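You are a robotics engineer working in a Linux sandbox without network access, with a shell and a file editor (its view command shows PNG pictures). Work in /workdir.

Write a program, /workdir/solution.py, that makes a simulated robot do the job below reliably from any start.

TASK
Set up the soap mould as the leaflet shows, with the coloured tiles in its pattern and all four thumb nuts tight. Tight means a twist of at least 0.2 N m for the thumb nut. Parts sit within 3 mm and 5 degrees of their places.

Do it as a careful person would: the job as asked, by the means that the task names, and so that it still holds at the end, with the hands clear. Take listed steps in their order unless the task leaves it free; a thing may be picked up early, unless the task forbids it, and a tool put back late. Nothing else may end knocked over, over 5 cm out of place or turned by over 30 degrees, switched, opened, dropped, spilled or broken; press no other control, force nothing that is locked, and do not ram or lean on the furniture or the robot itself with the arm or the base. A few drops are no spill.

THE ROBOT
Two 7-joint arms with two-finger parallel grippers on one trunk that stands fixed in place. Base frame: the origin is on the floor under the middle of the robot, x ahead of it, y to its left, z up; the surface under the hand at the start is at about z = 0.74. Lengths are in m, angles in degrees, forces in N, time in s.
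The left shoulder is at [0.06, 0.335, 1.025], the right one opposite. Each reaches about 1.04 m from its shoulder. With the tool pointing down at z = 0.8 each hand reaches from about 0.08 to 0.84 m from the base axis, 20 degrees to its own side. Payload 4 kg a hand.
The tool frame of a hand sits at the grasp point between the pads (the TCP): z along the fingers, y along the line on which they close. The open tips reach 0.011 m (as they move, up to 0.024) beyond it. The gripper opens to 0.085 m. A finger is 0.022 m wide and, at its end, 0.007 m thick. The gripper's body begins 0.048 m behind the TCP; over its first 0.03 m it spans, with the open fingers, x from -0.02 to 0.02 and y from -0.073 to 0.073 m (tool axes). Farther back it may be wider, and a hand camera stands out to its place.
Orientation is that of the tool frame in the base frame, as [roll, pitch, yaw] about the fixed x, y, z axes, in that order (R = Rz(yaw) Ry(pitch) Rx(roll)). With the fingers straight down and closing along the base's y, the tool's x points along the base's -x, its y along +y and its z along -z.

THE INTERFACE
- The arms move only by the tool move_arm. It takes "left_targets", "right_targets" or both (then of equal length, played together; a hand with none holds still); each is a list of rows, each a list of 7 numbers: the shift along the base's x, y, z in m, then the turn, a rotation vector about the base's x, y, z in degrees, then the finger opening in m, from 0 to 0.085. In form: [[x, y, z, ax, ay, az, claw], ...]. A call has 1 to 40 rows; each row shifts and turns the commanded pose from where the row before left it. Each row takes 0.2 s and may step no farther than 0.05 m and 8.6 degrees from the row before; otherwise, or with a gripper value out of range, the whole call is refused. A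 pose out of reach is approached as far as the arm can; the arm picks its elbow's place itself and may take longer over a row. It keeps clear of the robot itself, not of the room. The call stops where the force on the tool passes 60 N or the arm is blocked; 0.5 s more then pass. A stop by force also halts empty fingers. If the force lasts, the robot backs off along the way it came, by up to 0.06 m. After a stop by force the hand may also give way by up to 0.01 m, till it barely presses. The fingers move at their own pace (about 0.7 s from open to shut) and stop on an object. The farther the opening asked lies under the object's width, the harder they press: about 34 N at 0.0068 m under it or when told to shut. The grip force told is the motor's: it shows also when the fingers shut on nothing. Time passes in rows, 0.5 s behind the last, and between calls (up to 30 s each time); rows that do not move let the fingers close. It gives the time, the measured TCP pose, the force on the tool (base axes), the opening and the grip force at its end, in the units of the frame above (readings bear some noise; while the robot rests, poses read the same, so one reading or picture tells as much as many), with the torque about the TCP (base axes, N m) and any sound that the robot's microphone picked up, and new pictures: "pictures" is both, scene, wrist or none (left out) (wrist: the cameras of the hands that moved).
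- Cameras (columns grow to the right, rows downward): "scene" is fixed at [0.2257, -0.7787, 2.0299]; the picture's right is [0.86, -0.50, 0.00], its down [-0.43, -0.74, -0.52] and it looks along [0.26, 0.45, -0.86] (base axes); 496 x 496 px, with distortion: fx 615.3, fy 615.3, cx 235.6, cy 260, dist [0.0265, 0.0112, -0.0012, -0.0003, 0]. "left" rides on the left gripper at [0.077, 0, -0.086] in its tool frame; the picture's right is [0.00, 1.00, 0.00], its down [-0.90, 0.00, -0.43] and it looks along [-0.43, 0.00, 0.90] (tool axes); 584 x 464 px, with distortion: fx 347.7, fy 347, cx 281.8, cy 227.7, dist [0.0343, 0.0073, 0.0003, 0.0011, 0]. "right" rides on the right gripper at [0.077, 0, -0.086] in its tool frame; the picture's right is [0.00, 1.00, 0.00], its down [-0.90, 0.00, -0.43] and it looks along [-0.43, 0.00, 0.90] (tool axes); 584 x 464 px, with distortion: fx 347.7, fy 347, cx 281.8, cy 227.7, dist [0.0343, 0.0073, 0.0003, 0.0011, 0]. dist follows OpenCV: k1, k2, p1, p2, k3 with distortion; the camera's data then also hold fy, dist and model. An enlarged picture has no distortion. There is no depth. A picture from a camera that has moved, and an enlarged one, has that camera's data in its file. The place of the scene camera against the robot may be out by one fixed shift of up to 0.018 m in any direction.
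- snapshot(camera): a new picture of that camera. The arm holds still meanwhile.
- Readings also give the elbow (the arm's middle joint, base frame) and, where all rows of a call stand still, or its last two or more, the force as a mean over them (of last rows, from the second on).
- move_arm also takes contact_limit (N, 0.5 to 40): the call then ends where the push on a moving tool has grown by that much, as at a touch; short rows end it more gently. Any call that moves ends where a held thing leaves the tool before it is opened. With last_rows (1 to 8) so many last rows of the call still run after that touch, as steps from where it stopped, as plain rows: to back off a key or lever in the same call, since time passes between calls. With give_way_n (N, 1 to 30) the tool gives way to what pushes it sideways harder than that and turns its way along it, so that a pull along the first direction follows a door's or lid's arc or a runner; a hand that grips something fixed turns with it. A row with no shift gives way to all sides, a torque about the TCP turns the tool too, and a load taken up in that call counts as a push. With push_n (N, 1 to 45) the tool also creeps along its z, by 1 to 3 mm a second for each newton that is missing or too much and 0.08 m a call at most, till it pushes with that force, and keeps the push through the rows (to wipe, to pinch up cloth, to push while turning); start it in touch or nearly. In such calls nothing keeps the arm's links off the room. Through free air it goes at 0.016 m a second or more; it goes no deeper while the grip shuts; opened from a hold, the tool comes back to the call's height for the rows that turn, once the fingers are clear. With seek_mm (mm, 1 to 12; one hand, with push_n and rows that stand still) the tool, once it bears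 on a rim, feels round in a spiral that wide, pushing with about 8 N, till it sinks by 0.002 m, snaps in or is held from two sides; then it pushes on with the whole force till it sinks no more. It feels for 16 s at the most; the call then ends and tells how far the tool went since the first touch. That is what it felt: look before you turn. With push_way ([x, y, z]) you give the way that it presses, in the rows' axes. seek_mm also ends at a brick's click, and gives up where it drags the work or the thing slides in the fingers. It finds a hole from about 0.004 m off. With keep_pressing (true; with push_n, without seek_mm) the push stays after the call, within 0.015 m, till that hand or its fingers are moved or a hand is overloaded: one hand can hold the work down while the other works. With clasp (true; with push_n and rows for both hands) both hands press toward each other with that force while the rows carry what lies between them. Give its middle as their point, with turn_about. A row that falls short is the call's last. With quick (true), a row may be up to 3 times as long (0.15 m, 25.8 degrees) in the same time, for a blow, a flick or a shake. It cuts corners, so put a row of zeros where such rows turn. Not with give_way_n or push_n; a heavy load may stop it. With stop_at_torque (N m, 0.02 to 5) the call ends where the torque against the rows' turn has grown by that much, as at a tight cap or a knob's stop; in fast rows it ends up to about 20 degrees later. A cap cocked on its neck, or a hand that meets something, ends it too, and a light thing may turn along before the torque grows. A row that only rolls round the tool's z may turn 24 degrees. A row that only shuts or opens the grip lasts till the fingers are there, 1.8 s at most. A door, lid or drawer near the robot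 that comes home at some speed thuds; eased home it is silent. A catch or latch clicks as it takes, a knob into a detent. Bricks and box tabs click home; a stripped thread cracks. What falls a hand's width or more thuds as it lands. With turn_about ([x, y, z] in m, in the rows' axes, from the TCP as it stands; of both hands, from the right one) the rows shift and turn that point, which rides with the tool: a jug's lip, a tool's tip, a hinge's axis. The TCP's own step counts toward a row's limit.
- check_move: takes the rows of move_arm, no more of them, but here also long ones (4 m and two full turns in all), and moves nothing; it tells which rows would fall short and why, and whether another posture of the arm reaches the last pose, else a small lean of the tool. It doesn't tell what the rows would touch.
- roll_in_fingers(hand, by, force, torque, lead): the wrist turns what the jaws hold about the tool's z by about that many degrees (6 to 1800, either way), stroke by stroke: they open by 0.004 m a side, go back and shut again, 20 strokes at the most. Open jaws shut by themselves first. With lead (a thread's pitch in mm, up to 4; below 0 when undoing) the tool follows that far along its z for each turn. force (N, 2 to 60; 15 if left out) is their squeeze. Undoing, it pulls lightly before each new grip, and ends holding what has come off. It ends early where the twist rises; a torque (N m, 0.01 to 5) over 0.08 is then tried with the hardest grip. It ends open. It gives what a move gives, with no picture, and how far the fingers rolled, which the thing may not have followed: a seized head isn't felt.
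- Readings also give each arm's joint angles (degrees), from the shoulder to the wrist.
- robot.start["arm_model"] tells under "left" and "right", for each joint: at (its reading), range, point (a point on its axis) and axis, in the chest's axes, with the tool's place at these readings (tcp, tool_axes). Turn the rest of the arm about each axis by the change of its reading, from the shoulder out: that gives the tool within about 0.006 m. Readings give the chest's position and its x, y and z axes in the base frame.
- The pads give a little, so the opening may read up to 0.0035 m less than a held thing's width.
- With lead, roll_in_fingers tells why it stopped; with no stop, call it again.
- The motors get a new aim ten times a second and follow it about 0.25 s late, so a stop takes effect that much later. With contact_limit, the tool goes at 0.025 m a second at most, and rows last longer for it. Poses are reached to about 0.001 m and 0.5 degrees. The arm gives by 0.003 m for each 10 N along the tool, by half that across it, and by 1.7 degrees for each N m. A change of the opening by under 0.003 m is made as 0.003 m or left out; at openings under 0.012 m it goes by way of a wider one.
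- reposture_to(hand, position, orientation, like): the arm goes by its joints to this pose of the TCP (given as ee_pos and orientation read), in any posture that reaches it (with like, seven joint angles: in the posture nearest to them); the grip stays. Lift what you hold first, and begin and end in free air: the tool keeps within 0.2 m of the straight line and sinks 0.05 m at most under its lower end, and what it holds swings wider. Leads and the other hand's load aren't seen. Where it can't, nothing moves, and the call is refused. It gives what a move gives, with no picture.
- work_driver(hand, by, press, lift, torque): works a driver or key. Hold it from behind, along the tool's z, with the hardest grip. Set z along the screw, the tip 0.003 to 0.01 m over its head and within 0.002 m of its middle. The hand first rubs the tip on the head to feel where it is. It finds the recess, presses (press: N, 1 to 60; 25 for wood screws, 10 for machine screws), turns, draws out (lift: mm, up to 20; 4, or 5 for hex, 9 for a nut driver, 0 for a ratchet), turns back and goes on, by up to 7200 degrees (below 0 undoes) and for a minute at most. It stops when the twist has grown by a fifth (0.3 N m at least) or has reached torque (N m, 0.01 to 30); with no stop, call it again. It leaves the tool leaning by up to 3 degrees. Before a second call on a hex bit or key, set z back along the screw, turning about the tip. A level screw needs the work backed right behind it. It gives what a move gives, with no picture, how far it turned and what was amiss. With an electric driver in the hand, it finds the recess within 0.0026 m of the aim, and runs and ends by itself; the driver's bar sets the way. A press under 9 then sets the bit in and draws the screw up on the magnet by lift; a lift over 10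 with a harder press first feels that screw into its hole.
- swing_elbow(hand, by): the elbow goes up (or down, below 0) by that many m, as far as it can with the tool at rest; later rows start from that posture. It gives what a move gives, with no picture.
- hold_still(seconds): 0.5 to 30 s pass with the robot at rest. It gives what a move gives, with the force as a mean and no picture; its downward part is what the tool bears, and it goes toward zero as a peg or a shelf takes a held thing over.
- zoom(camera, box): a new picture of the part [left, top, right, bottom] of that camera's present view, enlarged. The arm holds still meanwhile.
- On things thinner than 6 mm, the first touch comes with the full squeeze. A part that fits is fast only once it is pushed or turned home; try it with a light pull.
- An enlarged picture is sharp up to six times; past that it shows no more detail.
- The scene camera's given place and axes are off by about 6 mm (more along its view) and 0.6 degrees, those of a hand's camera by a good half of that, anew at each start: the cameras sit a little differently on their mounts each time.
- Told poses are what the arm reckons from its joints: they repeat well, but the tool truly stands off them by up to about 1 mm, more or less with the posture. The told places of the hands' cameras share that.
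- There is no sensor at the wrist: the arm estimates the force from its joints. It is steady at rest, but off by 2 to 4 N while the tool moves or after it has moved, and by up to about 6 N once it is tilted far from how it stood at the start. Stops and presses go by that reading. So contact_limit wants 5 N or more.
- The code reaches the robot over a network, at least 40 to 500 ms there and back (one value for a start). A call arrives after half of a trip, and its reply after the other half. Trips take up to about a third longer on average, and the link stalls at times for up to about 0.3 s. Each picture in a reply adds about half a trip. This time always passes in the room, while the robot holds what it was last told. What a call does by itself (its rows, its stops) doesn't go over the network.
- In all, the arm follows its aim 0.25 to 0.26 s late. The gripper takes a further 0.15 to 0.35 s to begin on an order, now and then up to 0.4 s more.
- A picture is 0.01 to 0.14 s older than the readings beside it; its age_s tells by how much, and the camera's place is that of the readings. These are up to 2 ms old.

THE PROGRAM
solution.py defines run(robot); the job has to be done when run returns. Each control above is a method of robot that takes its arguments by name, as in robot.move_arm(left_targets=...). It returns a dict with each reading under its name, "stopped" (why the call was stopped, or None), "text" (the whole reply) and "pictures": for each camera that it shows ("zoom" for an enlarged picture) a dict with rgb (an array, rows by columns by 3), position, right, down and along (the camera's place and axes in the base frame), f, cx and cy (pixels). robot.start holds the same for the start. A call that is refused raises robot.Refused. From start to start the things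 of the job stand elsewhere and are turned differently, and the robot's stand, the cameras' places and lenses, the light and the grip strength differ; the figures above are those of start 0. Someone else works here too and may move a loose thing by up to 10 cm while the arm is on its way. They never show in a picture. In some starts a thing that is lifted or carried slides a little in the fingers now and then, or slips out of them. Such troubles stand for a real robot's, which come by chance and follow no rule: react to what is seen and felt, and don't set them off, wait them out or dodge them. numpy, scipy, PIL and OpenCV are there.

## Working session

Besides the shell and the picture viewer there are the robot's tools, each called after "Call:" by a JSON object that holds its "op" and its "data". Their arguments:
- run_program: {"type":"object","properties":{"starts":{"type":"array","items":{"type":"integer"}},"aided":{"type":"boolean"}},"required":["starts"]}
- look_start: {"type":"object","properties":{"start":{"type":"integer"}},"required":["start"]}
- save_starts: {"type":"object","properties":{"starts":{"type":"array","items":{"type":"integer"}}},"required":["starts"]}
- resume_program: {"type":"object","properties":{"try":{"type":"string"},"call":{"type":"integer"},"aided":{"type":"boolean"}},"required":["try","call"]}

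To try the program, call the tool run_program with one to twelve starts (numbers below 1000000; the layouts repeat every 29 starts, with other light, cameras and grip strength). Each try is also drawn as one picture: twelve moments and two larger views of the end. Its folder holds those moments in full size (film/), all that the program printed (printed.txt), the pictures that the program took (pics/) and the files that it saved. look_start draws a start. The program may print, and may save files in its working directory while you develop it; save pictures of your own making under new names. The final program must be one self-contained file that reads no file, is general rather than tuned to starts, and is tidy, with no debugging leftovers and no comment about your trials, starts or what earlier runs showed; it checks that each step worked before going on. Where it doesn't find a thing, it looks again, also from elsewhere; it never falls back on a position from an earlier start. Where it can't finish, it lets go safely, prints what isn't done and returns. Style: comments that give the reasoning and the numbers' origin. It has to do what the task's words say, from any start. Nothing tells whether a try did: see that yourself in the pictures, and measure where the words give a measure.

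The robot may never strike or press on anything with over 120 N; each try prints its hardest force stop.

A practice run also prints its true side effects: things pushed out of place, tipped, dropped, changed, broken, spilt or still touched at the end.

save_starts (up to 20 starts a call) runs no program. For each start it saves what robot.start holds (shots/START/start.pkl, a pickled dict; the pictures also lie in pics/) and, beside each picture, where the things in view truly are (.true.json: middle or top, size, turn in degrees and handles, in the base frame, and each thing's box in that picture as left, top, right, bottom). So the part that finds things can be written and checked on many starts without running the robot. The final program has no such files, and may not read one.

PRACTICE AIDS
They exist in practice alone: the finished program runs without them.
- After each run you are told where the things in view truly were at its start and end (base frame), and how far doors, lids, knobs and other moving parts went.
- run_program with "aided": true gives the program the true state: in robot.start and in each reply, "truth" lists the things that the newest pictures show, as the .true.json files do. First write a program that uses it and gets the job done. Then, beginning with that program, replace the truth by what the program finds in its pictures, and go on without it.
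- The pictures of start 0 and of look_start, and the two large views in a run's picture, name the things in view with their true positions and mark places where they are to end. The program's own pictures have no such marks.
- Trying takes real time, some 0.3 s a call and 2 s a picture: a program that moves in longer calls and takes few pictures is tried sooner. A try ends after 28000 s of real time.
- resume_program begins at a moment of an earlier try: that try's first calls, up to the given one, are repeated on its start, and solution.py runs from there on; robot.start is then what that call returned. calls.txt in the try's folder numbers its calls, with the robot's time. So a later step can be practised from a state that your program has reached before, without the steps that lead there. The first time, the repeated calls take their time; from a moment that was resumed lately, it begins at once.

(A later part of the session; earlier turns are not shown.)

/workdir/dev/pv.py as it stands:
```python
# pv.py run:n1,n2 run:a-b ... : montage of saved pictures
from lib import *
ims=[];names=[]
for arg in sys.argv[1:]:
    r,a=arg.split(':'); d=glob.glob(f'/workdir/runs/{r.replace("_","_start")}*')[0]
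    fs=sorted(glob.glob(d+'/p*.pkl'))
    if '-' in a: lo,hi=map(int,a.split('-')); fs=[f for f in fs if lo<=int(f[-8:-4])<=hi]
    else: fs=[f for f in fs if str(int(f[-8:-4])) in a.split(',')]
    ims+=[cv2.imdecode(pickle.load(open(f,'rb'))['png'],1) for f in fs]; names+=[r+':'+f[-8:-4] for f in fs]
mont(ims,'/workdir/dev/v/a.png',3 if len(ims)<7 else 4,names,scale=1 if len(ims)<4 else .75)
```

Call:
{"op": "run_program", "data": {"starts": [56,57,59,60,62,64,67,68,74,75,77,78]}}

```text
start 56: the program ran to its end; ended at 434 s after 240 calls; force stops 0; side effects: none; picture: runs/024_start56/film.png
truly, at the start (base frame, m): soap mould base middle [0.578, -0.089, 0.772], turned -95.0 degrees; mould tile middle [0.512, -0.483, 0.749], turned -87.0 degrees; mould tile middle [0.443, -0.307, 0.749], turned -8.0 degrees; mould tile middle [0.402, -0.479, 0.749], turned -146.0 degrees; mould tile middle [0.597, -0.28, 0.749], turned -111.0 degrees; mould tile middle [0.549, -0.562, 0.749], turned 164.0 degrees; mould tile middle [0.657, -0.36, 0.749], turned -120.0 degrees; mould tile middle [0.43, -0.393, 0.749], turned 64.0 degrees; mould tile middle [0.555, -0.389, 0.749], turned -81.0 degrees; grooved side middle [0.483, 0.2, 0.76], turned -90.0 degrees; grooved side middle [0.402, 0.269, 0.76], turned 89.0 degrees; end board middle [0.721, 0.313, 0.76], turned -174.0 degrees; end board middle [0.448, 0.202, 0.76], turned -6.0 degrees; short divider middle [0.623, 0.231, 0.768], turned 0.0 degrees; short divider middle [0.623, 0.189, 0.768], turned 0.0 degrees; short divider middle [0.623, 0.147, 0.768], turned 0.0 degrees
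truly, at the end (base frame, m): soap mould base middle [0.578, -0.089, 0.772], turned -95.0 degrees; mould tile middle [0.542, -0.156, 0.761], turned -95.0 degrees; mould tile middle [0.611, -0.069, 0.761], turned -95.0 degrees; mould tile middle [0.549, -0.064, 0.761], turned -95.0 degrees; mould tile middle [0.553, -0.019, 0.761], turned -95.0 degrees; mould tile middle [0.604, -0.161, 0.761], turned -95.0 degrees; mould tile middle [0.606, -0.115, 0.761], turned -95.0 degrees; mould tile middle [0.545, -0.11, 0.761], turned 85.0 degrees; mould tile middle [0.614, -0.024, 0.761], turned -95.0 degrees; grooved side middle [0.483, 0.2, 0.76], turned -90.0 degrees; grooved side middle [0.508, -0.084, 0.775], turned 85.0 degrees; end board middle [0.721, 0.313, 0.76], turned -174.0 degrees; end board middle [0.448, 0.202, 0.76], turned -6.0 degrees; short divider middle [0.623, 0.231, 0.768], turned 0.0 degrees; short divider middle [0.623, 0.189, 0.768], turned 0.0 degrees; short divider middle [0.623, 0.147, 0.768], turned 0.0 degrees
pink tile at (69, 31) mm on the base: the pink tile is not between the fingers
grooved side at (0, -70) mm on the base: no hand can bring the grooved side to where it is needed
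grooved side at (0, -70) mm on the base: no hand can bring the grooved side to where it is needed
grooved side at (0, -70) mm on the base: no hand can bring the grooved side to where it is needed
grooved side at (0, -70) mm on the base: no hand can bring the grooved side to where it is needed
grooved side at (0, -70) mm on the base: no hand can bring the grooved side to where it is needed
grooved side at (0, -70) mm on the base: no hand can bring the grooved side to where it is needed
grooved side at (0, -70) mm on the base: no hand can bring the grooved side to where it is needed
Given up: the grooved side at (0, -70) mm on the base could not be fitted.
Not done: grooved side at (0, -70) mm on the base; end board at (-95, 0) mm on the base; end board at (95, 0) mm on the base; short divider at (-46, 0) mm on the base; short divider at (0, 0) mm on the base; short divider at (46, 0) mm on the base; long divider at (0, 0) mm on the base; thumb nut at (-110, -72) mm on the base; thumb nut at (-110, 72) mm on the base; thumb nut at (110, -72) mm on the base; thumb nut at (110, 72) mm on the base

start 57: the program ran to its end; ended at 984 s after 527 calls; force stops 0; side effects: none; picture: runs/024_start57/film.png
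truly, at the start (base frame, m): soap mould base middle [0.71, -0.053, 0.772], turned -85.0 degrees; mould tile middle [0.947, -0.513, 0.749], turned 136.0 degrees; mould tile middle [0.657, -0.337, 0.749], turned -92.0 degrees; mould tile middle [0.535, -0.312, 0.749], turned 158.0 degrees; mould tile middle [0.743, -0.513, 0.749], turned -43.0 degrees; mould tile middle [0.866, -0.358, 0.749], turned -163.0 degrees; mould tile middle [0.609, -0.254, 0.749], turned -157.0 degrees; mould tile middle [0.56, -0.473, 0.749], turned -91.0 degrees; mould tile middle [0.555, -0.106, 0.749], turned -25.0 degrees; grooved side middle [0.572, 0.292, 0.76], turned -98.0 degrees; grooved side middle [0.5, 0.292, 0.76], turned 89.0 degrees; end board middle [0.763, 0.318, 0.768], turned -96.0 degrees; end board middle [0.874, 0.015, 0.76], turned -10.0 degrees; short divider middle [0.754, 0.233, 0.768], turned -6.0 degrees; short divider middle [0.75, 0.191, 0.768], turned -6.0 degrees; short divider middle [0.746, 0.149, 0.768], turned -6.0 degrees
truly, at the end (base frame, m): soap mould base middle [0.603, -0.07, 0.772], turned -98.0 degrees; mould tile middle [0.643, -0.006, 0.761], turned -98.0 degrees; mould tile middle [0.636, -0.051, 0.761], turned -99.0 degrees; mould tile middle [0.576, -0.042, 0.761], turned 82.0 degrees; mould tile middle [0.582, 0.004, 0.761], turned -98.0 degrees; mould tile middle [0.624, -0.143, 0.761], turned 82.0 degrees; mould tile middle [0.631, -0.096, 0.761], turned -98.0 degrees; mould tile middle [0.569, -0.088, 0.761], turned -98.0 degrees; mould tile middle [0.563, -0.133, 0.761], turned -98.0 degrees; grooved side middle [0.672, -0.08, 0.775], turned -98.0 degrees; grooved side middle [0.533, -0.06, 0.775], turned 82.0 degrees; end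 board middle [0.589, -0.164, 0.775], turned -98.0 degrees; end board middle [0.617, 0.025, 0.775], turned -98.0 degrees; short divider middle [0.596, -0.115, 0.775], turned -8.0 degrees; short divider middle [0.603, -0.07, 0.775], turned -8.0 degrees; short divider middle [0.609, -0.024, 0.775], turned -8.0 degrees
thumb nut at (-110, -72) mm on the base: the nut does not go on
thumb nut at (-110, -72) mm on the base: the nut does not go on
thumb nut at (-110, -72) mm on the base: the nut does not go on
thumb nut at (-110, -72) mm on the base: the fingers met something on the way to the thumb nut
thumb nut at (-110, -72) mm on the base: the base is no longer where it was
thumb nut at (-110, -72) mm on the base: the nut does not go on
thumb nut at (-110, -72) mm on the base: the base is no longer where it was
Given up: the thumb nut at (-110, -72) mm on the base could not be fitted.
Not done: thumb nut at (-110, -72) mm on the base; thumb nut at (-110, 72) mm on the base; thumb nut at (110, -72) mm on the base; thumb nut at (110, 72) mm on the base

start 59: the program ran to its end; ended at 2726 s after 824 calls; force stops 0; side effects: none; picture: runs/024_start59/film.png
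truly, at the start (base frame, m): soap mould base middle [0.683, -0.061, 0.772], turned 88.0 degrees; mould tile middle [0.698, -0.347, 0.749], turned 177.0 degrees; mould tile middle [0.44, -0.438, 0.749], turned 31.0 degrees; mould tile middle [0.843, -0.461, 0.749], turned 12.0 degrees; mould tile middle [0.52, -0.277, 0.749], turned -31.0 degrees; mould tile middle [0.55, -0.468, 0.749], turned 4.0 degrees; mould tile middle [0.542, -0.155, 0.749], turned 3.0 degrees; mould tile middle [0.419, -0.277, 0.749], turned -135.0 degrees; mould tile middle [0.431, -0.197, 0.749], turned -83.0 degrees; grooved side middle [0.494, 0.074, 0.76], turned 90.0 degrees; grooved side middle [0.423, 0.156, 0.76], turned 102.0 degrees; end board middle [0.62, 0.453, 0.76], turned 132.0 degrees; end board middle [0.481, 0.422, 0.76], turned 159.0 degrees; short divider middle [0.647, 0.24, 0.768], turned 3.0 degrees; short divider middle [0.649, 0.199, 0.768], turned 3.0 degrees; short divider middle [0.652, 0.157, 0.768], turned 3.0 degrees
truly, at the end (base frame, m): soap mould base middle [0.626, -0.044, 0.772], turned 87.0 degrees; mould tile middle [0.66, 0.024, 0.761], turned -93.0 degrees; mould tile middle [0.594, -0.065, 0.761], turned 87.0 degrees; mould tile middle [0.656, -0.068, 0.761], turned -93.0 degrees; mould tile middle [0.598, 0.026, 0.761], turned -93.0 degrees; mould tile middle [0.654, -0.114, 0.761], turned 87.0 degrees; mould tile middle [0.596, -0.02, 0.761], turned -92.0 degrees; mould tile middle [0.658, -0.022, 0.761], turned -93.0 degrees; mould tile middle [0.592, -0.111, 0.761], turned -93.0 degrees; grooved side middle [0.696, -0.047, 0.775], turned -93.0 degrees; grooved side middle [0.555, -0.041, 0.775], turned 87.0 degrees; end board middle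 [0.622, -0.14, 0.775], turned 87.0 degrees; end board middle [0.631, 0.051, 0.775], turned -93.0 degrees; short divider middle [0.625, -0.09, 0.775], turned -3.0 degrees; short divider middle [0.627, -0.044, 0.775], turned -3.0 degrees; short divider middle [0.629, 0.001, 0.775], turned -3.0 degrees
grooved side at (0, -70) mm on the base: the grooved side does not go in
end board at (95, 0) mm on the base: the end board does not sit right
end board at (95, 0) mm on the base: the end board does not go in
thumb nut at (-110, 72) mm on the base: the nut is not tight yet
The mould is set up and its nuts are tight.

start 60: the program ran to its end; ended at 1934 s after 607 calls; force stops 0; side effects: none; picture: runs/024_start60/film.png
truly, at the start (base frame, m): soap mould base middle [0.633, -0.021, 0.772], turned 90.0 degrees; mould tile middle [0.385, -0.065, 0.749], turned 13.0 degrees; mould tile middle [0.472, -0.288, 0.749], turned 71.0 degrees; mould tile middle [0.636, -0.305, 0.749], turned -53.0 degrees; mould tile middle [0.737, -0.413, 0.749], turned 75.0 degrees; mould tile middle [0.501, -0.41, 0.749], turned -100.0 degrees; mould tile middle [0.375, -0.385, 0.749], turned -167.0 degrees; mould tile middle [0.61, -0.512, 0.749], turned -112.0 degrees; mould tile middle [0.603, -0.423, 0.749], turned -31.0 degrees; grooved side middle [0.438, 0.279, 0.76], turned -89.0 degrees; grooved side middle [0.375, 0.303, 0.76], turned 92.0 degrees; end board middle [0.507, 0.465, 0.76], turned -82.0 degrees; end board middle [0.719, 0.207, 0.76], turned -178.0 degrees; short divider middle [0.593, 0.258, 0.768], turned 1.0 degrees; short divider middle [0.594, 0.216, 0.768], turned 1.0 degrees; short divider middle [0.595, 0.174, 0.768], turned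 1.0 degrees
truly, at the end (base frame, m): soap mould base middle [0.633, -0.021, 0.772], turned 89.0 degrees; mould tile middle [0.602, -0.089, 0.761], turned -91.0 degrees; mould tile middle [0.602, -0.043, 0.761], turned 90.0 degrees; mould tile middle [0.664, -0.044, 0.761], turned -90.0 degrees; mould tile middle [0.663, -0.09, 0.761], turned 89.0 degrees; mould tile middle [0.603, 0.048, 0.761], turned -90.0 degrees; mould tile middle [0.602, 0.002, 0.761], turned -90.0 degrees; mould tile middle [0.664, 0.002, 0.761], turned -91.0 degrees; mould tile middle [0.665, 0.048, 0.761], turned -90.0 degrees; grooved side middle [0.562, -0.02, 0.775], turned 89.0 degrees; grooved side middle [0.703, -0.021, 0.775], turned -91.0 degrees; end board middle [0.631, -0.117, 0.775], turned -91.0 degrees; end board middle [0.635, 0.075, 0.775], turned -91.0 degrees; short divider middle [0.633, -0.067, 0.775], turned -1.0 degrees; short divider middle [0.633, -0.021, 0.775], turned -1.0 degrees; short divider middle [0.634, 0.025, 0.775], turned -1.0 degrees
yellow tile at (-69, 31) mm on the base: the yellow tile is not between the fingers
thumb nut at (110, 72) mm on the base: the nut does not go on
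The mould is set up and its nuts are tight.

start 62: the program ran to its end; ended at 1988 s after 620 calls; force stops 0; side effects: none; picture: runs/024_start62/film.png
truly, at the start (base frame, m): soap mould base middle [0.632, 0.004, 0.772], turned -73.0 degrees; mould tile middle [0.448, -0.357, 0.749], turned -162.0 degrees; mould tile middle [0.533, -0.404, 0.749], turned 4.0 degrees; mould tile middle [0.727, -0.286, 0.749], turned 168.0 degrees; mould tile middle [0.426, 0.036, 0.749], turned -89.0 degrees; mould tile middle [0.746, -0.405, 0.749], turned -59.0 degrees; mould tile middle [0.429, -0.146, 0.749], turned 125.0 degrees; mould tile middle [0.806, -0.26, 0.749], turned -155.0 degrees; mould tile middle [0.655, -0.496, 0.749], turned -40.0 degrees; grooved side middle [0.508, 0.32, 0.76], turned 92.0 degrees; grooved side middle [0.421, 0.214, 0.76], turned -74.0 degrees; end board middle [0.686, 0.461, 0.765], turned -14.0 degrees; end board middle [0.685, 0.349, 0.768], turned -80.0 degrees; short divider middle [0.693, 0.308, 0.768], turned 10.0 degrees; short divider middle [0.7, 0.266, 0.768], turned 10.0 degrees; short divider middle [0.708, 0.225, 0.768], turned 10.0 degrees
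truly, at the end (base frame, m): soap mould base middle [0.614, -0.013, 0.772], turned -73.0 degrees; mould tile middle [0.605, -0.088, 0.761], turned -73.0 degrees; mould tile middle [0.591, -0.044, 0.761], turned 107.0 degrees; mould tile middle [0.651, -0.026, 0.761], turned 107.0 degrees; mould tile middle [0.565, 0.044, 0.761], turned -73.0 degrees; mould tile middle [0.665, -0.07, 0.761], turned -73.0 degrees; mould tile middle [0.578, 0.0, 0.761], turned 107.0 degrees; mould tile middle [0.638, 0.018, 0.761], turned 107.0 degrees; mould tile middle [0.624, 0.062, 0.761], turned -73.0 degrees; grooved side middle [0.547, -0.033, 0.775], turned 107.0 degrees; grooved side middle [0.682, 0.008, 0.775], turned -73.0 degrees; end board middle [0.586, 0.079, 0.775], turned -73.0 degrees; end board middle [0.643, -0.104, 0.775], turned -73.0 degrees; short divider middle [0.629, -0.056, 0.775], turned 17.0 degrees; short divider middle [0.615, -0.012, 0.775], turned 17.0 degrees; short divider middle [0.602, 0.032, 0.775], turned 17.0 degrees
blue tile at (-23, 31) mm on the base: the blue tile is not between the fingers
The mould is set up and its nuts are tight.

start 64: the program ran to its end; ended at 1936 s after 642 calls; force stops 0; side effects: none; picture: runs/024_start64/film.png
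truly, at the start (base frame, m): soap mould base middle [0.735, 0.068, 0.772], turned -90.0 degrees; mould tile middle [0.725, -0.126, 0.749], turned -72.0 degrees; mould tile middle [0.634, -0.476, 0.749], turned 70.0 degrees; mould tile middle [0.621, -0.334, 0.749], turned -149.0 degrees; mould tile middle [0.823, -0.142, 0.749], turned 89.0 degrees; mould tile middle [0.835, -0.284, 0.749], turned 103.0 degrees; mould tile middle [0.545, -0.123, 0.749], turned -100.0 degrees; mould tile middle [0.522, 0.03, 0.749], turned -11.0 degrees; mould tile middle [0.544, -0.311, 0.749], turned -89.0 degrees; grooved side middle [0.568, 0.364, 0.76], turned -90.0 degrees; grooved side middle [0.513, 0.265, 0.76], turned -82.0 degrees; end board middle [0.877, 0.458, 0.76], turned -161.0 degrees; end board middle [0.595, 0.534, 0.76], turned 104.0 degrees; short divider middle [0.754, 0.35, 0.768], turned 0.0 degrees; short divider middle [0.754, 0.308, 0.768], turned 0.0 degrees; short divider middle [0.754, 0.266, 0.768], turned 0.0 degrees
truly, at the end (base frame, m): soap mould base middle [0.638, 0.011, 0.772], turned -90.0 degrees; mould tile middle [0.669, 0.08, 0.761], turned -90.0 degrees; mould tile middle [0.608, -0.012, 0.761], turned 90.0 degrees; mould tile middle [0.67, -0.011, 0.761], turned -90.0 degrees; mould tile middle [0.67, -0.058, 0.761], turned 90.0 degrees; mould tile middle [0.607, 0.08, 0.761], turned 91.0 degrees; mould tile middle [0.608, 0.034, 0.761], turned -90.0 degrees; mould tile middle [0.67, 0.035, 0.761], turned 90.0 degrees; mould tile middle [0.608, -0.058, 0.761], turned -90.0 degrees; grooved side middle [0.568, 0.011, 0.775], turned 90.0 degrees; grooved side middle [0.709, 0.012, 0.775], turned -90.0 degrees; end board middle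 [0.64, 0.153, 0.758], turned -90.0 degrees; end board middle [0.638, -0.085, 0.775], turned 90.0 degrees; short divider middle [0.639, -0.035, 0.775], turned 1.0 degrees; short divider middle [0.639, 0.011, 0.775], turned 0.0 degrees; short divider middle [0.639, 0.057, 0.775], turned 0.0 degrees
thumb nut at (110, -72) mm on the base: the nut does not go on
The mould is set up and its nuts are tight.

start 67: the program ran to its end; ended at 1886 s after 647 calls; force stops 0; side effects: none; picture: runs/024_start67/film.png
truly, at the start (base frame, m): soap mould base middle [0.689, -0.042, 0.772], turned 10.0 degrees; mould tile middle [0.638, -0.596, 0.749], turned 10.0 degrees; mould tile middle [0.797, -0.552, 0.749], turned 98.0 degrees; mould tile middle [0.786, -0.244, 0.749], turned 25.0 degrees; mould tile middle [0.476, -0.039, 0.749], turned 126.0 degrees; mould tile middle [0.703, -0.332, 0.749], turned 47.0 degrees; mould tile middle [0.477, -0.456, 0.749], turned 30.0 degrees; mould tile middle [0.467, -0.127, 0.749], turned -50.0 degrees; mould tile middle [0.481, -0.27, 0.749], turned -139.0 degrees; grooved side middle [0.526, 0.248, 0.76], turned -89.0 degrees; grooved side middle [0.455, 0.229, 0.76], turned 95.0 degrees; end board middle [0.776, 0.369, 0.76], turned 50.0 degrees; end board middle [0.599, 0.102, 0.76], turned 91.0 degrees; short divider middle [0.689, 0.261, 0.768], turned -1.0 degrees; short divider middle [0.688, 0.219, 0.768], turned -1.0 degrees; short divider middle [0.687, 0.177, 0.768], turned -1.0 degrees
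truly, at the end (base frame, m): soap mould base middle [0.592, -0.044, 0.772], turned 9.0 degrees; mould tile middle [0.666, -0.064, 0.761], turned 9.0 degrees; mould tile middle [0.621, -0.071, 0.761], turned -171.0 degrees; mould tile middle [0.575, -0.079, 0.761], turned -171.0 degrees; mould tile middle [0.656, -0.002, 0.761], turned 9.0 degrees; mould tile middle [0.53, -0.086, 0.761], turned -171.0 degrees; mould tile middle [0.611, -0.01, 0.761], turned 9.0 degrees; mould tile middle [0.565, -0.017, 0.761], turned 9.0 degrees; mould tile middle [0.52, -0.024, 0.761], turned 9.0 degrees; grooved side middle [0.582, 0.026, 0.775], turned 9.0 degrees; grooved side middle [0.604, -0.113, 0.775], turned -171.0 degrees; end board middle [0.688, -0.03, 0.775], turned 9.0 degrees; end board middle [0.498, -0.06, 0.775], turned 9.0 degrees; short divider middle [0.548, -0.052, 0.775], turned -81.0 degrees; short divider middle [0.593, -0.044, 0.775], turned -81.0 degrees; short divider middle [0.639, -0.037, 0.775], turned -81.0 degrees
yellow tile at (69, -31) mm on the base: the yellow tile slipped out of the right hand
yellow tile at (69, -31) mm on the base: the yellow tile is not between the fingers
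end board at (-95, 0) mm on the base: the end board slipped out of the left hand
end board at (-95, 0) mm on the base: the left arm was stopped: stopped in row 2 (left hand): the held thing left the tool; the commanded pose is now the measured one
The mould is set up and its nuts are tight.

start 68: the program ran to its end; ended at 1923 s after 662 calls; force stops 0; side effects: none; picture: runs/024_start68/film.png
truly, at the start (base frame, m): soap mould base middle [0.565, 0.099, 0.772], turned 9.0 degrees; mould tile middle [0.595, -0.36, 0.749], turned -46.0 degrees; mould tile middle [0.38, 0.008, 0.749], turned 2.0 degrees; mould tile middle [0.601, -0.484, 0.749], turned 43.0 degrees; mould tile middle [0.415, -0.228, 0.749], turned -97.0 degrees; mould tile middle [0.385, -0.074, 0.749], turned 157.0 degrees; mould tile middle [0.593, -0.12, 0.749], turned -134.0 degrees; mould tile middle [0.674, -0.06, 0.749], turned 99.0 degrees; mould tile middle [0.47, -0.133, 0.749], turned 17.0 degrees; grooved side middle [0.44, 0.37, 0.76], turned -90.0 degrees; grooved side middle [0.377, 0.364, 0.76], turned -97.0 degrees; end board middle [0.647, 0.537, 0.764], turned -13.0 degrees; end board middle [0.593, 0.429, 0.768], turned -71.0 degrees; short divider middle [0.607, 0.389, 0.768], turned 19.0 degrees; short divider middle [0.62, 0.349, 0.768], turned 19.0 degrees; short divider middle [0.634, 0.31, 0.768], turned 19.0 degrees
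truly, at the end (base frame, m): soap mould base middle [0.565, 0.099, 0.772], turned 8.0 degrees; mould tile middle [0.493, 0.121, 0.761], turned 8.0 degrees; mould tile middle [0.537, 0.127, 0.761], turned 8.0 degrees; mould tile middle [0.547, 0.066, 0.761], turned -171.0 degrees; mould tile middle [0.501, 0.059, 0.761], turned 9.0 degrees; mould tile middle [0.629, 0.141, 0.761], turned -172.0 degrees; mould tile middle [0.584, 0.134, 0.761], turned -172.0 degrees; mould tile middle [0.593, 0.073, 0.761], turned -172.0 degrees; mould tile middle [0.638, 0.079, 0.761], turned 8.0 degrees; grooved side middle [0.576, 0.03, 0.775], turned -172.0 degrees; grooved side middle [0.555, 0.169, 0.775], turned 8.0 degrees; end board middle [0.66, 0.114, 0.775], turned -172.0 degrees; end board middle [0.47, 0.086, 0.775], turned -172.0 degrees; short divider middle [0.52, 0.093, 0.775], turned -82.0 degrees; short divider middle [0.566, 0.1, 0.775], turned -81.0 degrees; short divider middle [0.611, 0.107, 0.775], turned -82.0 degrees
yellow tile at (-69, 31) mm on the base: the yellow tile is not between the fingers
The mould is set up and its nuts are tight.

start 74: the program ran to its end; ended at 2178 s after 718 calls; force stops 0; side effects: none; picture: runs/024_start74/film.png
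truly, at the start (base frame, m): soap mould base middle [0.675, 0.131, 0.772], turned 175.0 degrees; mould tile middle [0.618, -0.442, 0.749], turned -116.0 degrees; mould tile middle [0.724, -0.039, 0.749], turned -119.0 degrees; mould tile middle [0.494, -0.209, 0.749], turned 176.0 degrees; mould tile middle [0.488, -0.298, 0.749], turned 3.0 degrees; mould tile middle [0.798, -0.382, 0.749], turned 83.0 degrees; mould tile middle [0.691, -0.221, 0.749], turned 37.0 degrees; mould tile middle [0.569, -0.102, 0.749], turned -170.0 degrees; mould tile middle [0.868, -0.137, 0.749], turned -44.0 degrees; grooved side middle [0.536, 0.422, 0.76], turned -93.0 degrees; grooved side middle [0.488, 0.522, 0.76], turned 90.0 degrees; end board middle [0.742, 0.511, 0.745], turned -52.0 degrees; end board middle [0.67, 0.586, 0.76], turned -48.0 degrees; short divider middle [0.737, 0.375, 0.768], turned 5.0 degrees; short divider middle [0.741, 0.333, 0.768], turned 5.0 degrees; short divider middle [0.745, 0.291, 0.768], turned 5.0 degrees
truly, at the end (base frame, m): soap mould base middle [0.599, 0.143, 0.772], turned 174.0 degrees; mould tile middle [0.534, 0.182, 0.761], turned -6.0 degrees; mould tile middle [0.58, 0.176, 0.761], turned 174.0 degrees; mould tile middle [0.574, 0.115, 0.761], turned 174.0 degrees; mould tile middle [0.527, 0.12, 0.761], turned -6.0 degrees; mould tile middle [0.619, 0.11, 0.761], turned 174.0 degrees; grooved side middle [0.606, 0.213, 0.775], turned -6.0 degrees; grooved side middle [0.591, 0.073, 0.775], turned 174.0 degrees; end board middle [0.504, 0.154, 0.775], turned -6.0 degrees; end board middle [0.694, 0.133, 0.775], turned 174.0 degrees; short divider middle [0.645, 0.139, 0.775], turned -96.0 degrees; short divider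 middle [0.599, 0.143, 0.775], turned -96.0 degrees; short divider middle [0.553, 0.148, 0.775], turned -96.0 degrees; long divider middle [0.599, 0.143, 0.775], turned -6.0 degrees; thumb nut middle [0.482, 0.083, 0.802], turned -152.0 degrees; thumb nut middle [0.716, 0.203, 0.802], turned 47.0 degrees
grooved side at (0, 70) mm on the base: the grooved side slipped out of the left hand
grooved side at (0, -70) mm on the base: the grooved side slipped out of the left hand
thumb nut at (-110, 72) mm on the base: the thumb nut slipped out of the right hand
The mould is set up and its nuts are tight.

start 75: the program ran to its end; ended at 1911 s after 606 calls; force stops 0; side effects: none; picture: runs/024_start75/film.png
truly, at the start (base frame, m): soap mould base middle [0.623, 0.023, 0.772], turned 87.0 degrees; mould tile middle [0.755, -0.291, 0.749], turned 26.0 degrees; mould tile middle [0.737, -0.158, 0.749], turned -89.0 degrees; mould tile middle [0.637, -0.514, 0.749], turned -141.0 degrees; mould tile middle [0.784, 0.119, 0.749], turned -141.0 degrees; mould tile middle [0.599, -0.368, 0.749], turned -161.0 degrees; mould tile middle [0.467, 0.128, 0.749], turned 39.0 degrees; mould tile middle [0.5, -0.447, 0.749], turned -44.0 degrees; mould tile middle [0.848, -0.375, 0.749], turned 111.0 degrees; grooved side middle [0.544, 0.448, 0.76], turned 94.0 degrees; grooved side middle [0.455, 0.336, 0.76], turned 81.0 degrees; end board middle [0.815, 0.448, 0.745], turned -87.0 degrees; end board middle [0.734, 0.488, 0.76], turned 83.0 degrees; short divider middle [0.757, 0.308, 0.768], turned 4.0 degrees; short divider middle [0.76, 0.267, 0.768], turned 4.0 degrees; short divider middle [0.763, 0.225, 0.768], turned 4.0 degrees
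truly, at the end (base frame, m): soap mould base middle [0.623, 0.023, 0.772], turned 87.0 degrees; mould tile middle [0.589, -0.045, 0.761], turned 87.0 degrees; mould tile middle [0.655, 0.044, 0.761], turned -93.0 degrees; mould tile middle [0.653, -0.002, 0.761], turned -92.0 degrees; mould tile middle [0.651, -0.048, 0.761], turned -92.0 degrees; mould tile middle [0.595, 0.093, 0.761], turned -92.0 degrees; mould tile middle [0.593, 0.047, 0.761], turned 88.0 degrees; mould tile middle [0.591, 0.001, 0.761], turned -93.0 degrees; mould tile middle [0.657, 0.09, 0.761], turned 87.0 degrees; grooved side middle [0.693, 0.019, 0.775], turned -93.0 degrees; grooved side middle [0.552, 0.025, 0.775], turned 87.0 degrees; end board middle [0.627, 0.118, 0.775], turned 88.0 degrees; end board middle [0.619, -0.074, 0.775], turned 88.0 degrees; short divider middle [0.621, -0.024, 0.775], turned -2.0 degrees; short divider middle [0.623, 0.022, 0.775], turned -2.0 degrees; short divider middle [0.625, 0.068, 0.775], turned -2.0 degrees
The mould is set up and its nuts are tight.

start 77: the program ran to its end; ended at 47 s after 26 calls; force stops 0; side effects: none; picture: runs/024_start77/film.png
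truly, at the start (base frame, m): soap mould base middle [0.673, -0.104, 0.772], turned -82.0 degrees; mould tile middle [0.681, -0.379, 0.749], turned -177.0 degrees; mould tile middle [0.496, -0.565, 0.749], turned 134.0 degrees; mould tile middle [0.563, -0.349, 0.749], turned 2.0 degrees; mould tile middle [0.868, -0.296, 0.749], turned -127.0 degrees; mould tile middle [0.768, -0.345, 0.749], turned -36.0 degrees; mould tile middle [0.607, -0.471, 0.749], turned 142.0 degrees; mould tile middle [0.503, -0.224, 0.749], turned -91.0 degrees; mould tile middle [0.677, -0.306, 0.749], turned 81.0 degrees; grooved side middle [0.531, 0.08, 0.76], turned -88.0 degrees; grooved side middle [0.479, 0.17, 0.76], turned 86.0 degrees; end board middle [0.707, 0.271, 0.768], turned -92.0 degrees; end board middle [0.634, 0.361, 0.76], turned 115.0 degrees; short divider middle [0.704, 0.186, 0.768], turned -2.0 degrees; short divider middle [0.702, 0.144, 0.768], turned -2.0 degrees; short divider middle [0.701, 0.102, 0.768], turned -2.0 degrees
truly, at the end (base frame, m): soap mould base middle [0.673, -0.104, 0.772], turned -82.0 degrees; mould tile middle [0.681, -0.379, 0.749], turned -177.0 degrees; mould tile middle [0.496, -0.565, 0.749], turned 134.0 degrees; mould tile middle [0.563, -0.349, 0.749], turned 2.0 degrees; mould tile middle [0.868, -0.296, 0.749], turned -127.0 degrees; mould tile middle [0.768, -0.345, 0.749], turned -36.0 degrees; mould tile middle [0.607, -0.471, 0.749], turned 142.0 degrees; mould tile middle [0.503, -0.224, 0.749], turned -91.0 degrees; mould tile middle [0.677, -0.306, 0.749], turned 81.0 degrees; grooved side middle [0.531, 0.08, 0.76], turned -88.0 degrees; grooved side middle [0.479, 0.17, 0.76], turned 86.0 degrees; end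 board middle [0.707, 0.271, 0.768], turned -92.0 degrees; end board middle [0.634, 0.361, 0.76], turned 115.0 degrees; short divider middle [0.704, 0.186, 0.768], turned -2.0 degrees; short divider middle [0.702, 0.144, 0.768], turned -2.0 degrees; short divider middle [0.701, 0.102, 0.768], turned -2.0 degrees
Given up: the leaflet cannot be read.
Not done: all of it

start 78: the program ran to its end; ended at 1808 s after 623 calls; force stops 0; side effects: none; picture: runs/024_start78/film.png
truly, at the start (base frame, m): soap mould base middle [0.572, 0.044, 0.772], turned -49.0 degrees; mould tile middle [0.681, -0.297, 0.749], turned -36.0 degrees; mould tile middle [0.525, -0.245, 0.749], turned -169.0 degrees; mould tile middle [0.734, -0.434, 0.749], turned 18.0 degrees; mould tile middle [0.551, -0.17, 0.749], turned -106.0 degrees; mould tile middle [0.698, -0.162, 0.749], turned -93.0 degrees; mould tile middle [0.791, 0.041, 0.749], turned -92.0 degrees; mould tile middle [0.77, -0.244, 0.749], turned -135.0 degrees; mould tile middle [0.637, -0.475, 0.749], turned 168.0 degrees; grooved side middle [0.531, 0.353, 0.76], turned -87.0 degrees; grooved side middle [0.477, 0.382, 0.76], turned 83.0 degrees; end board middle [0.696, 0.558, 0.745], turned -127.0 degrees; end board middle [0.76, 0.18, 0.76], turned 178.0 degrees; short divider middle [0.684, 0.385, 0.768], turned -4.0 degrees; short divider middle [0.681, 0.343, 0.768], turned -4.0 degrees; short divider middle [0.677, 0.301, 0.768], turned -4.0 degrees
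truly, at the end (base frame, m): soap mould base middle [0.588, -0.071, 0.772], turned -48.0 degrees; mould tile middle [0.611, -0.142, 0.761], turned -48.0 degrees; mould tile middle [0.581, -0.108, 0.761], turned -48.0 degrees; mould tile middle [0.55, -0.075, 0.761], turned 132.0 degrees; mould tile middle [0.518, -0.04, 0.761], turned -47.0 degrees; mould tile middle [0.657, -0.1, 0.761], turned -48.0 degrees; mould tile middle [0.626, -0.066, 0.761], turned -48.0 degrees; mould tile middle [0.595, -0.032, 0.761], turned -48.0 degrees; mould tile middle [0.564, 0.002, 0.761], turned -48.0 degrees; grooved side middle [0.639, -0.023, 0.775], turned -48.0 degrees; grooved side middle [0.535, -0.118, 0.775], turned 132.0 degrees; end board middle [0.523, 0.001, 0.775], turned 133.0 degrees; end board middle [0.653, -0.14, 0.775], turned -47.0 degrees; short divider middle [0.556, -0.036, 0.775], turned 43.0 degrees; short divider middle [0.587, -0.07, 0.775], turned 43.0 degrees; short divider middle [0.619, -0.104, 0.775], turned 43.0 degrees
yellow tile at (-69, 31) mm on the base: the yellow tile is not between the fingers
The mould is set up and its nuts are tight.
```

```bash
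cd /workdir; awk '/^[0-9]/{n=$1} /=====|TROUBLE|seated|# (land|swept|bottom)/{print n,$0}' runs/024_start64/calls.log | awk '$1>230' | cut -c1-130 | head -60
```

```text
237    # land False -2.5 [-0.8, 1.5, 1.9]
238    # swept -3.8 0.4004 [-0.8, 0.9, 1.3]
240    # bottom False -1.7 [-0.3, 0.1, 3.7]
246    # seated end board [0.31, -0.78, -0.2, 0.74, -0.63, 0.15] 1.0 236
253    # ===== pick end board left 0 True 0.01
265    # ===== pick end board left 0 True 0.01
275    # land False -2.32 [-2.2, -0.3, 3.2]
276    # swept -3.32 1.35 [-0.5, 0.7, 5.8]
277    # bottom True 14.98 [-1.6, -0.1, 4.3]
283    # seated end board [0.74, -1.63, 0.94, -1.34, 0.5, -0.45] 0.756 209
283    # ===== pick short divider left 0 True 0.004
296    # land False -2.94 [-1.1, 0.0, 1.7]
297    # swept -4.44 -0.4093 [-1.0, 0.2, 0.7]
299    # bottom False -2.74 [-1.2, 0.0, 3.5]
304    # seated short divider [-0.13, 0.24, -0.52, 0.06, -0.03, 0.08] 0.9835 242
304    # ===== pick short divider left 0 True 0.004
317    # land False -2.71 [-1.3, 0.2, 2.2]
318    # swept -4.41 1.1362 [-0.9, -0.8, 0.2]
320    # bottom False -2.61 [0.3, -1.4, 4.4]
325    # seated short divider [-0.36, 0.06, -0.66, 0.04, -0.32, -0.19] 1.0 240
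325    # ===== pick short divider left 0 True 0.004
335    # land False -2.82 [-0.9, -0.2, 1.5]
336    # swept -4.32 0.7592 [-0.8, -0.2, 0.2]
338    # bottom False -2.62 [-2.1, 1.1, 6.6]
343    # seated short divider [0.31, 0.04, -0.66, 0.11, -0.47, -0.08] 0.9958 236
343    # ===== pick long divider left 0 True 0.004
353    # land False -2.65 [-1.0, -0.5, 3.0]
354    # swept -4.45 0.644 [-1.1, -0.6, 0.6]
356    # bottom False -2.81 [-2.2, 1.3, 4.8]
361    # seated long divider [-0.54, 1.54, -1.82, 0.23, 0.12, 0.02] 1.0 254
361    # ===== pick thumb nut right 0 True 0.026
375    # land 8.47 [0.4, 0.1, -1.2]
379    # ===== tighten right
419    # seated thumb nut [-0.72, 0.53, -0.64, 0.0, 0.0, 0.0] 1.0 148
419    # ===== pick thumb nut right 0 True 0.026
431    # land 9.27 [0.8, 0.3, 0.6]
435    # ===== tighten right
476    # seated thumb nut [-0.4, 0.92, 0.17, 0.0, 0.0, 0.0] 0.9866 149
476    # ===== pick thumb nut right 0 True 0.026
488    # ===== pick thumb nut left 0 True 0.026
502    # land 31.48 [-1.3, 0.1, 3.9]
505    # TROUBLE the nut does not go on
511    # ===== pick thumb nut left 0 True 0.026
524    # land 8.43 [-0.3, 0.7, 2.8]
528    # ===== tighten left
573    # seated thumb nut [-0.54, -0.53, 0.29, 0.0, 0.0, 0.0] 1.0 149
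573    # ===== pick thumb nut right 0 True 0.026
587    # land 8.18 [0.0, -0.8, 1.6]
591    # ===== tighten left
641    # seated thumb nut [-0.04, -1.48, -0.83, 0.0, 0.0, 0.0] 1.0 149
```

View /workdir/runs/024_start64/film.png

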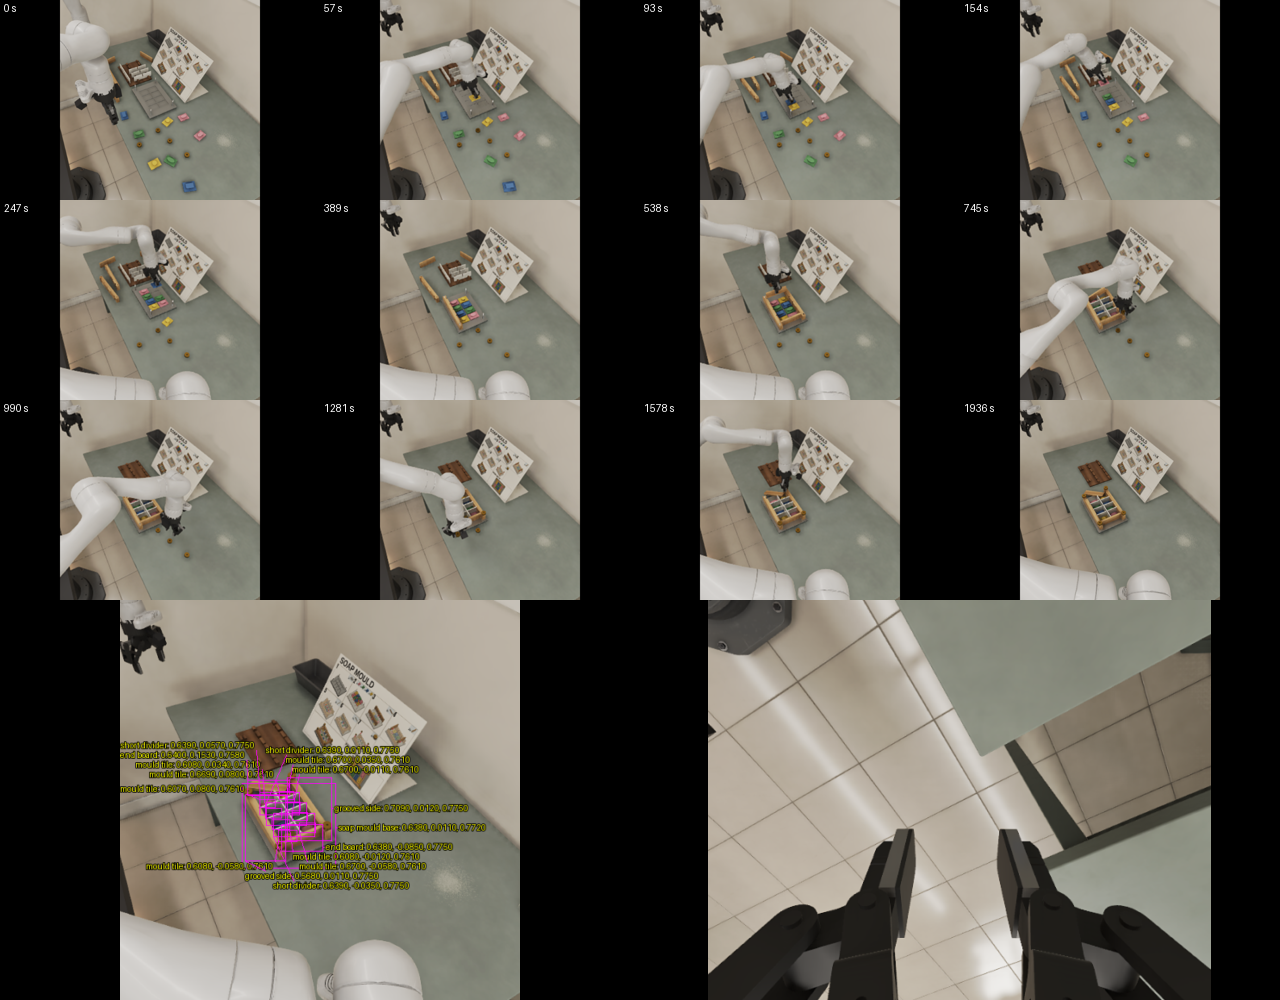

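```bash
cd /workdir; ls runs/024_start64/p0[2-6]*.pkl | sed 's/.*p0//; s/.pkl//' | tr '\n' ' '; dev/lg 024_64 494 511 200; cd dev; python pv.py 024_64:281,283,361,476,497,499,504,519
```

```text
205 217 219 221 223 226 228 234 244 246 248 250 253 255 265 267 273 281 283 285 291 302 304 306 312 323 325 327 333 341 343 345 351 359 361 364 370 377 381 417 419 421 427 433 437 474 476 478 488 491 497 504 511 513 519 526 530 571 573 576 582 589 594 639 641 494 t=1304.2 {left: 1} -> [0.5227, -0.1786, 0.7668] [179.9, 0.0, -59.8] F[-0.8, 2.2, 3.3] w0.0257 g31.1 
   # grip 0.0257 [0.07, -0.25, -0.39, -0.1, 0.0, -0.2]
495 t=1305.5 {left: 3} -> [0.523, -0.1785, 0.7859] [179.9, 0.0, -59.8] F[-0.5, 1.0, 1.0] w0.0257 g31.5  
496 t=1309.0 {left: 14} -> [0.7111, 0.1211, 0.862] [-179.9, 0.1, -59.8] F[-0.1, -0.2, -0.1] w0.0257 g31.5 
497 t=1309.0 snapshot {camera: left} -> [0.7111, 0.1211, 0.862] [-179.9, 0.1, -59.8] F[-0.1, -0.2, -0.1] w0.0257 g31.5 
   # in hand [-0.11, 0.38, 1.56, 0.0, 0.0, 0.0] 1.0
   # base [1.37, -1.62, 1.47, 0.0, 0.0, 0.03] 0.8201 934
498 t=1310.6 {left: 2} -> [0.714, 0.1221, 0.8539] [180.0, -0.1, -59.9] F[-2.8, 1.2, 10.1] w0.0257 g31.9  
499 t=1311.7 {left: 2} -> [0.7136, 0.1214, 0.8537] [179.8, -0.6, -59.5] F[-4.6, 3.7, 18.9] w0.0257 g31.5  
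500 t=1312.8 {left: 2} -> [0.7136, 0.1215, 0.8537] [-179.9, -0.1, -59.7] F[-6.8, 3.8, 23.2] w0.0257 g31.9  
501 t=1313.9 {left: 2} -> [0.7137, 0.1215, 0.8536] [180.0, -0.1, -59.7] F[-7.6, 4.2, 25.6] w0.0257 g31.9  
502 t=1315.5 {left: 19, contact_limit: 7} -> [0.7137, 0.1208, 0.8543] [179.9, 0.1, -59.9] F[-1.3, 0.1, 3.9] w0.0257 g31.4 stopped in row 5 (left hand): the force on the tool changed by as much as was 
   # land 31.48 [-1.3, 0.1, 3.9]
503 t=1333.5 {left: 1, push_n: 8, seek_mm: 4} -> [0.709, 0.1182, 0.8316] [-178.7, 0.3, -55.5] F[-0.9, 0.3, 2.7] w0.0257 g31.3 stopped in row 1 (left hand): it sank and bears again, or is held from two
504 t=1333.5 snapshot {camera: left} -> [0.709, 0.1182, 0.8316] [-178.7, 0.3, -55.5] F[-0.9, 0.3, 2.7] w0.0257 g31.3 
   # sought 8.79 0.3827 [0.64, 5.56, -8.77, 1.29, -0.35, -4.14]
505 t=1335.9 {left: 7} -> [0.7094, 0.1182, 0.8392] [-178.7, 0.3, -55.5] F[-0.8, 1.2, -1.2] w0.0257 g32.2 
   # TROUBLE the nut does not go on
   # set down thumb nut [0.52, 0.2, 0.74] 0.0
506 t=1338.3 {left: 8} -> [0.5212, 0.1988, 0.8612] [180.0, 0.3, -59.9] F[-0.7, -0.3, 2.2] w0.0257 g31.8 
507 t=1339.4 {left: 2} -> [0.5214, 0.1986, 0.7912] [-179.9, 0.0, -60.0] F[-0.5, 0.9, 1.5] w0.0257 g31.5  
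508 t=1342.5 {left: 11, contact_limit: 8} -> [0.521, 0.1988, 0.7658] [180.0, 0.0, -60.0] F[-1.5, 0.9, 3.6] w0.0257 g32.4 stopped in row 11 (left hand): the force on the tool changed by as much as was 
   # touch [-0.01, -0.29, 0.86, -0.0, -0.0, -0.0]
509 t=1344.1 {left: 1} -> [0.521, 0.1988, 0.7658] [180.0, 0.0, -60.0] F[-1.1, 0.8, 3.2] w0.0405 g0.0 
510 t=1345.6 {left: 4} -> [0.5209, 0.1988, 0.8591] [-179.9, 0.0, -59.9] F[-0.9, -0.4, -0.1] w0.0405 g0.1  
511 t=1345.6 snapshot {camera: left} -> [0.5209, 0.1988, 0.8591] [-179.9, 0.0, -59.9] F[-0.9, -0.4, -0.1] w0.0405 g0.1 
   # stands [1.66, -0.72, 0.0, 0.0, 0.0, -0.0] 0.9863
   # ===== pick thumb nut left 0 True 0.026
```

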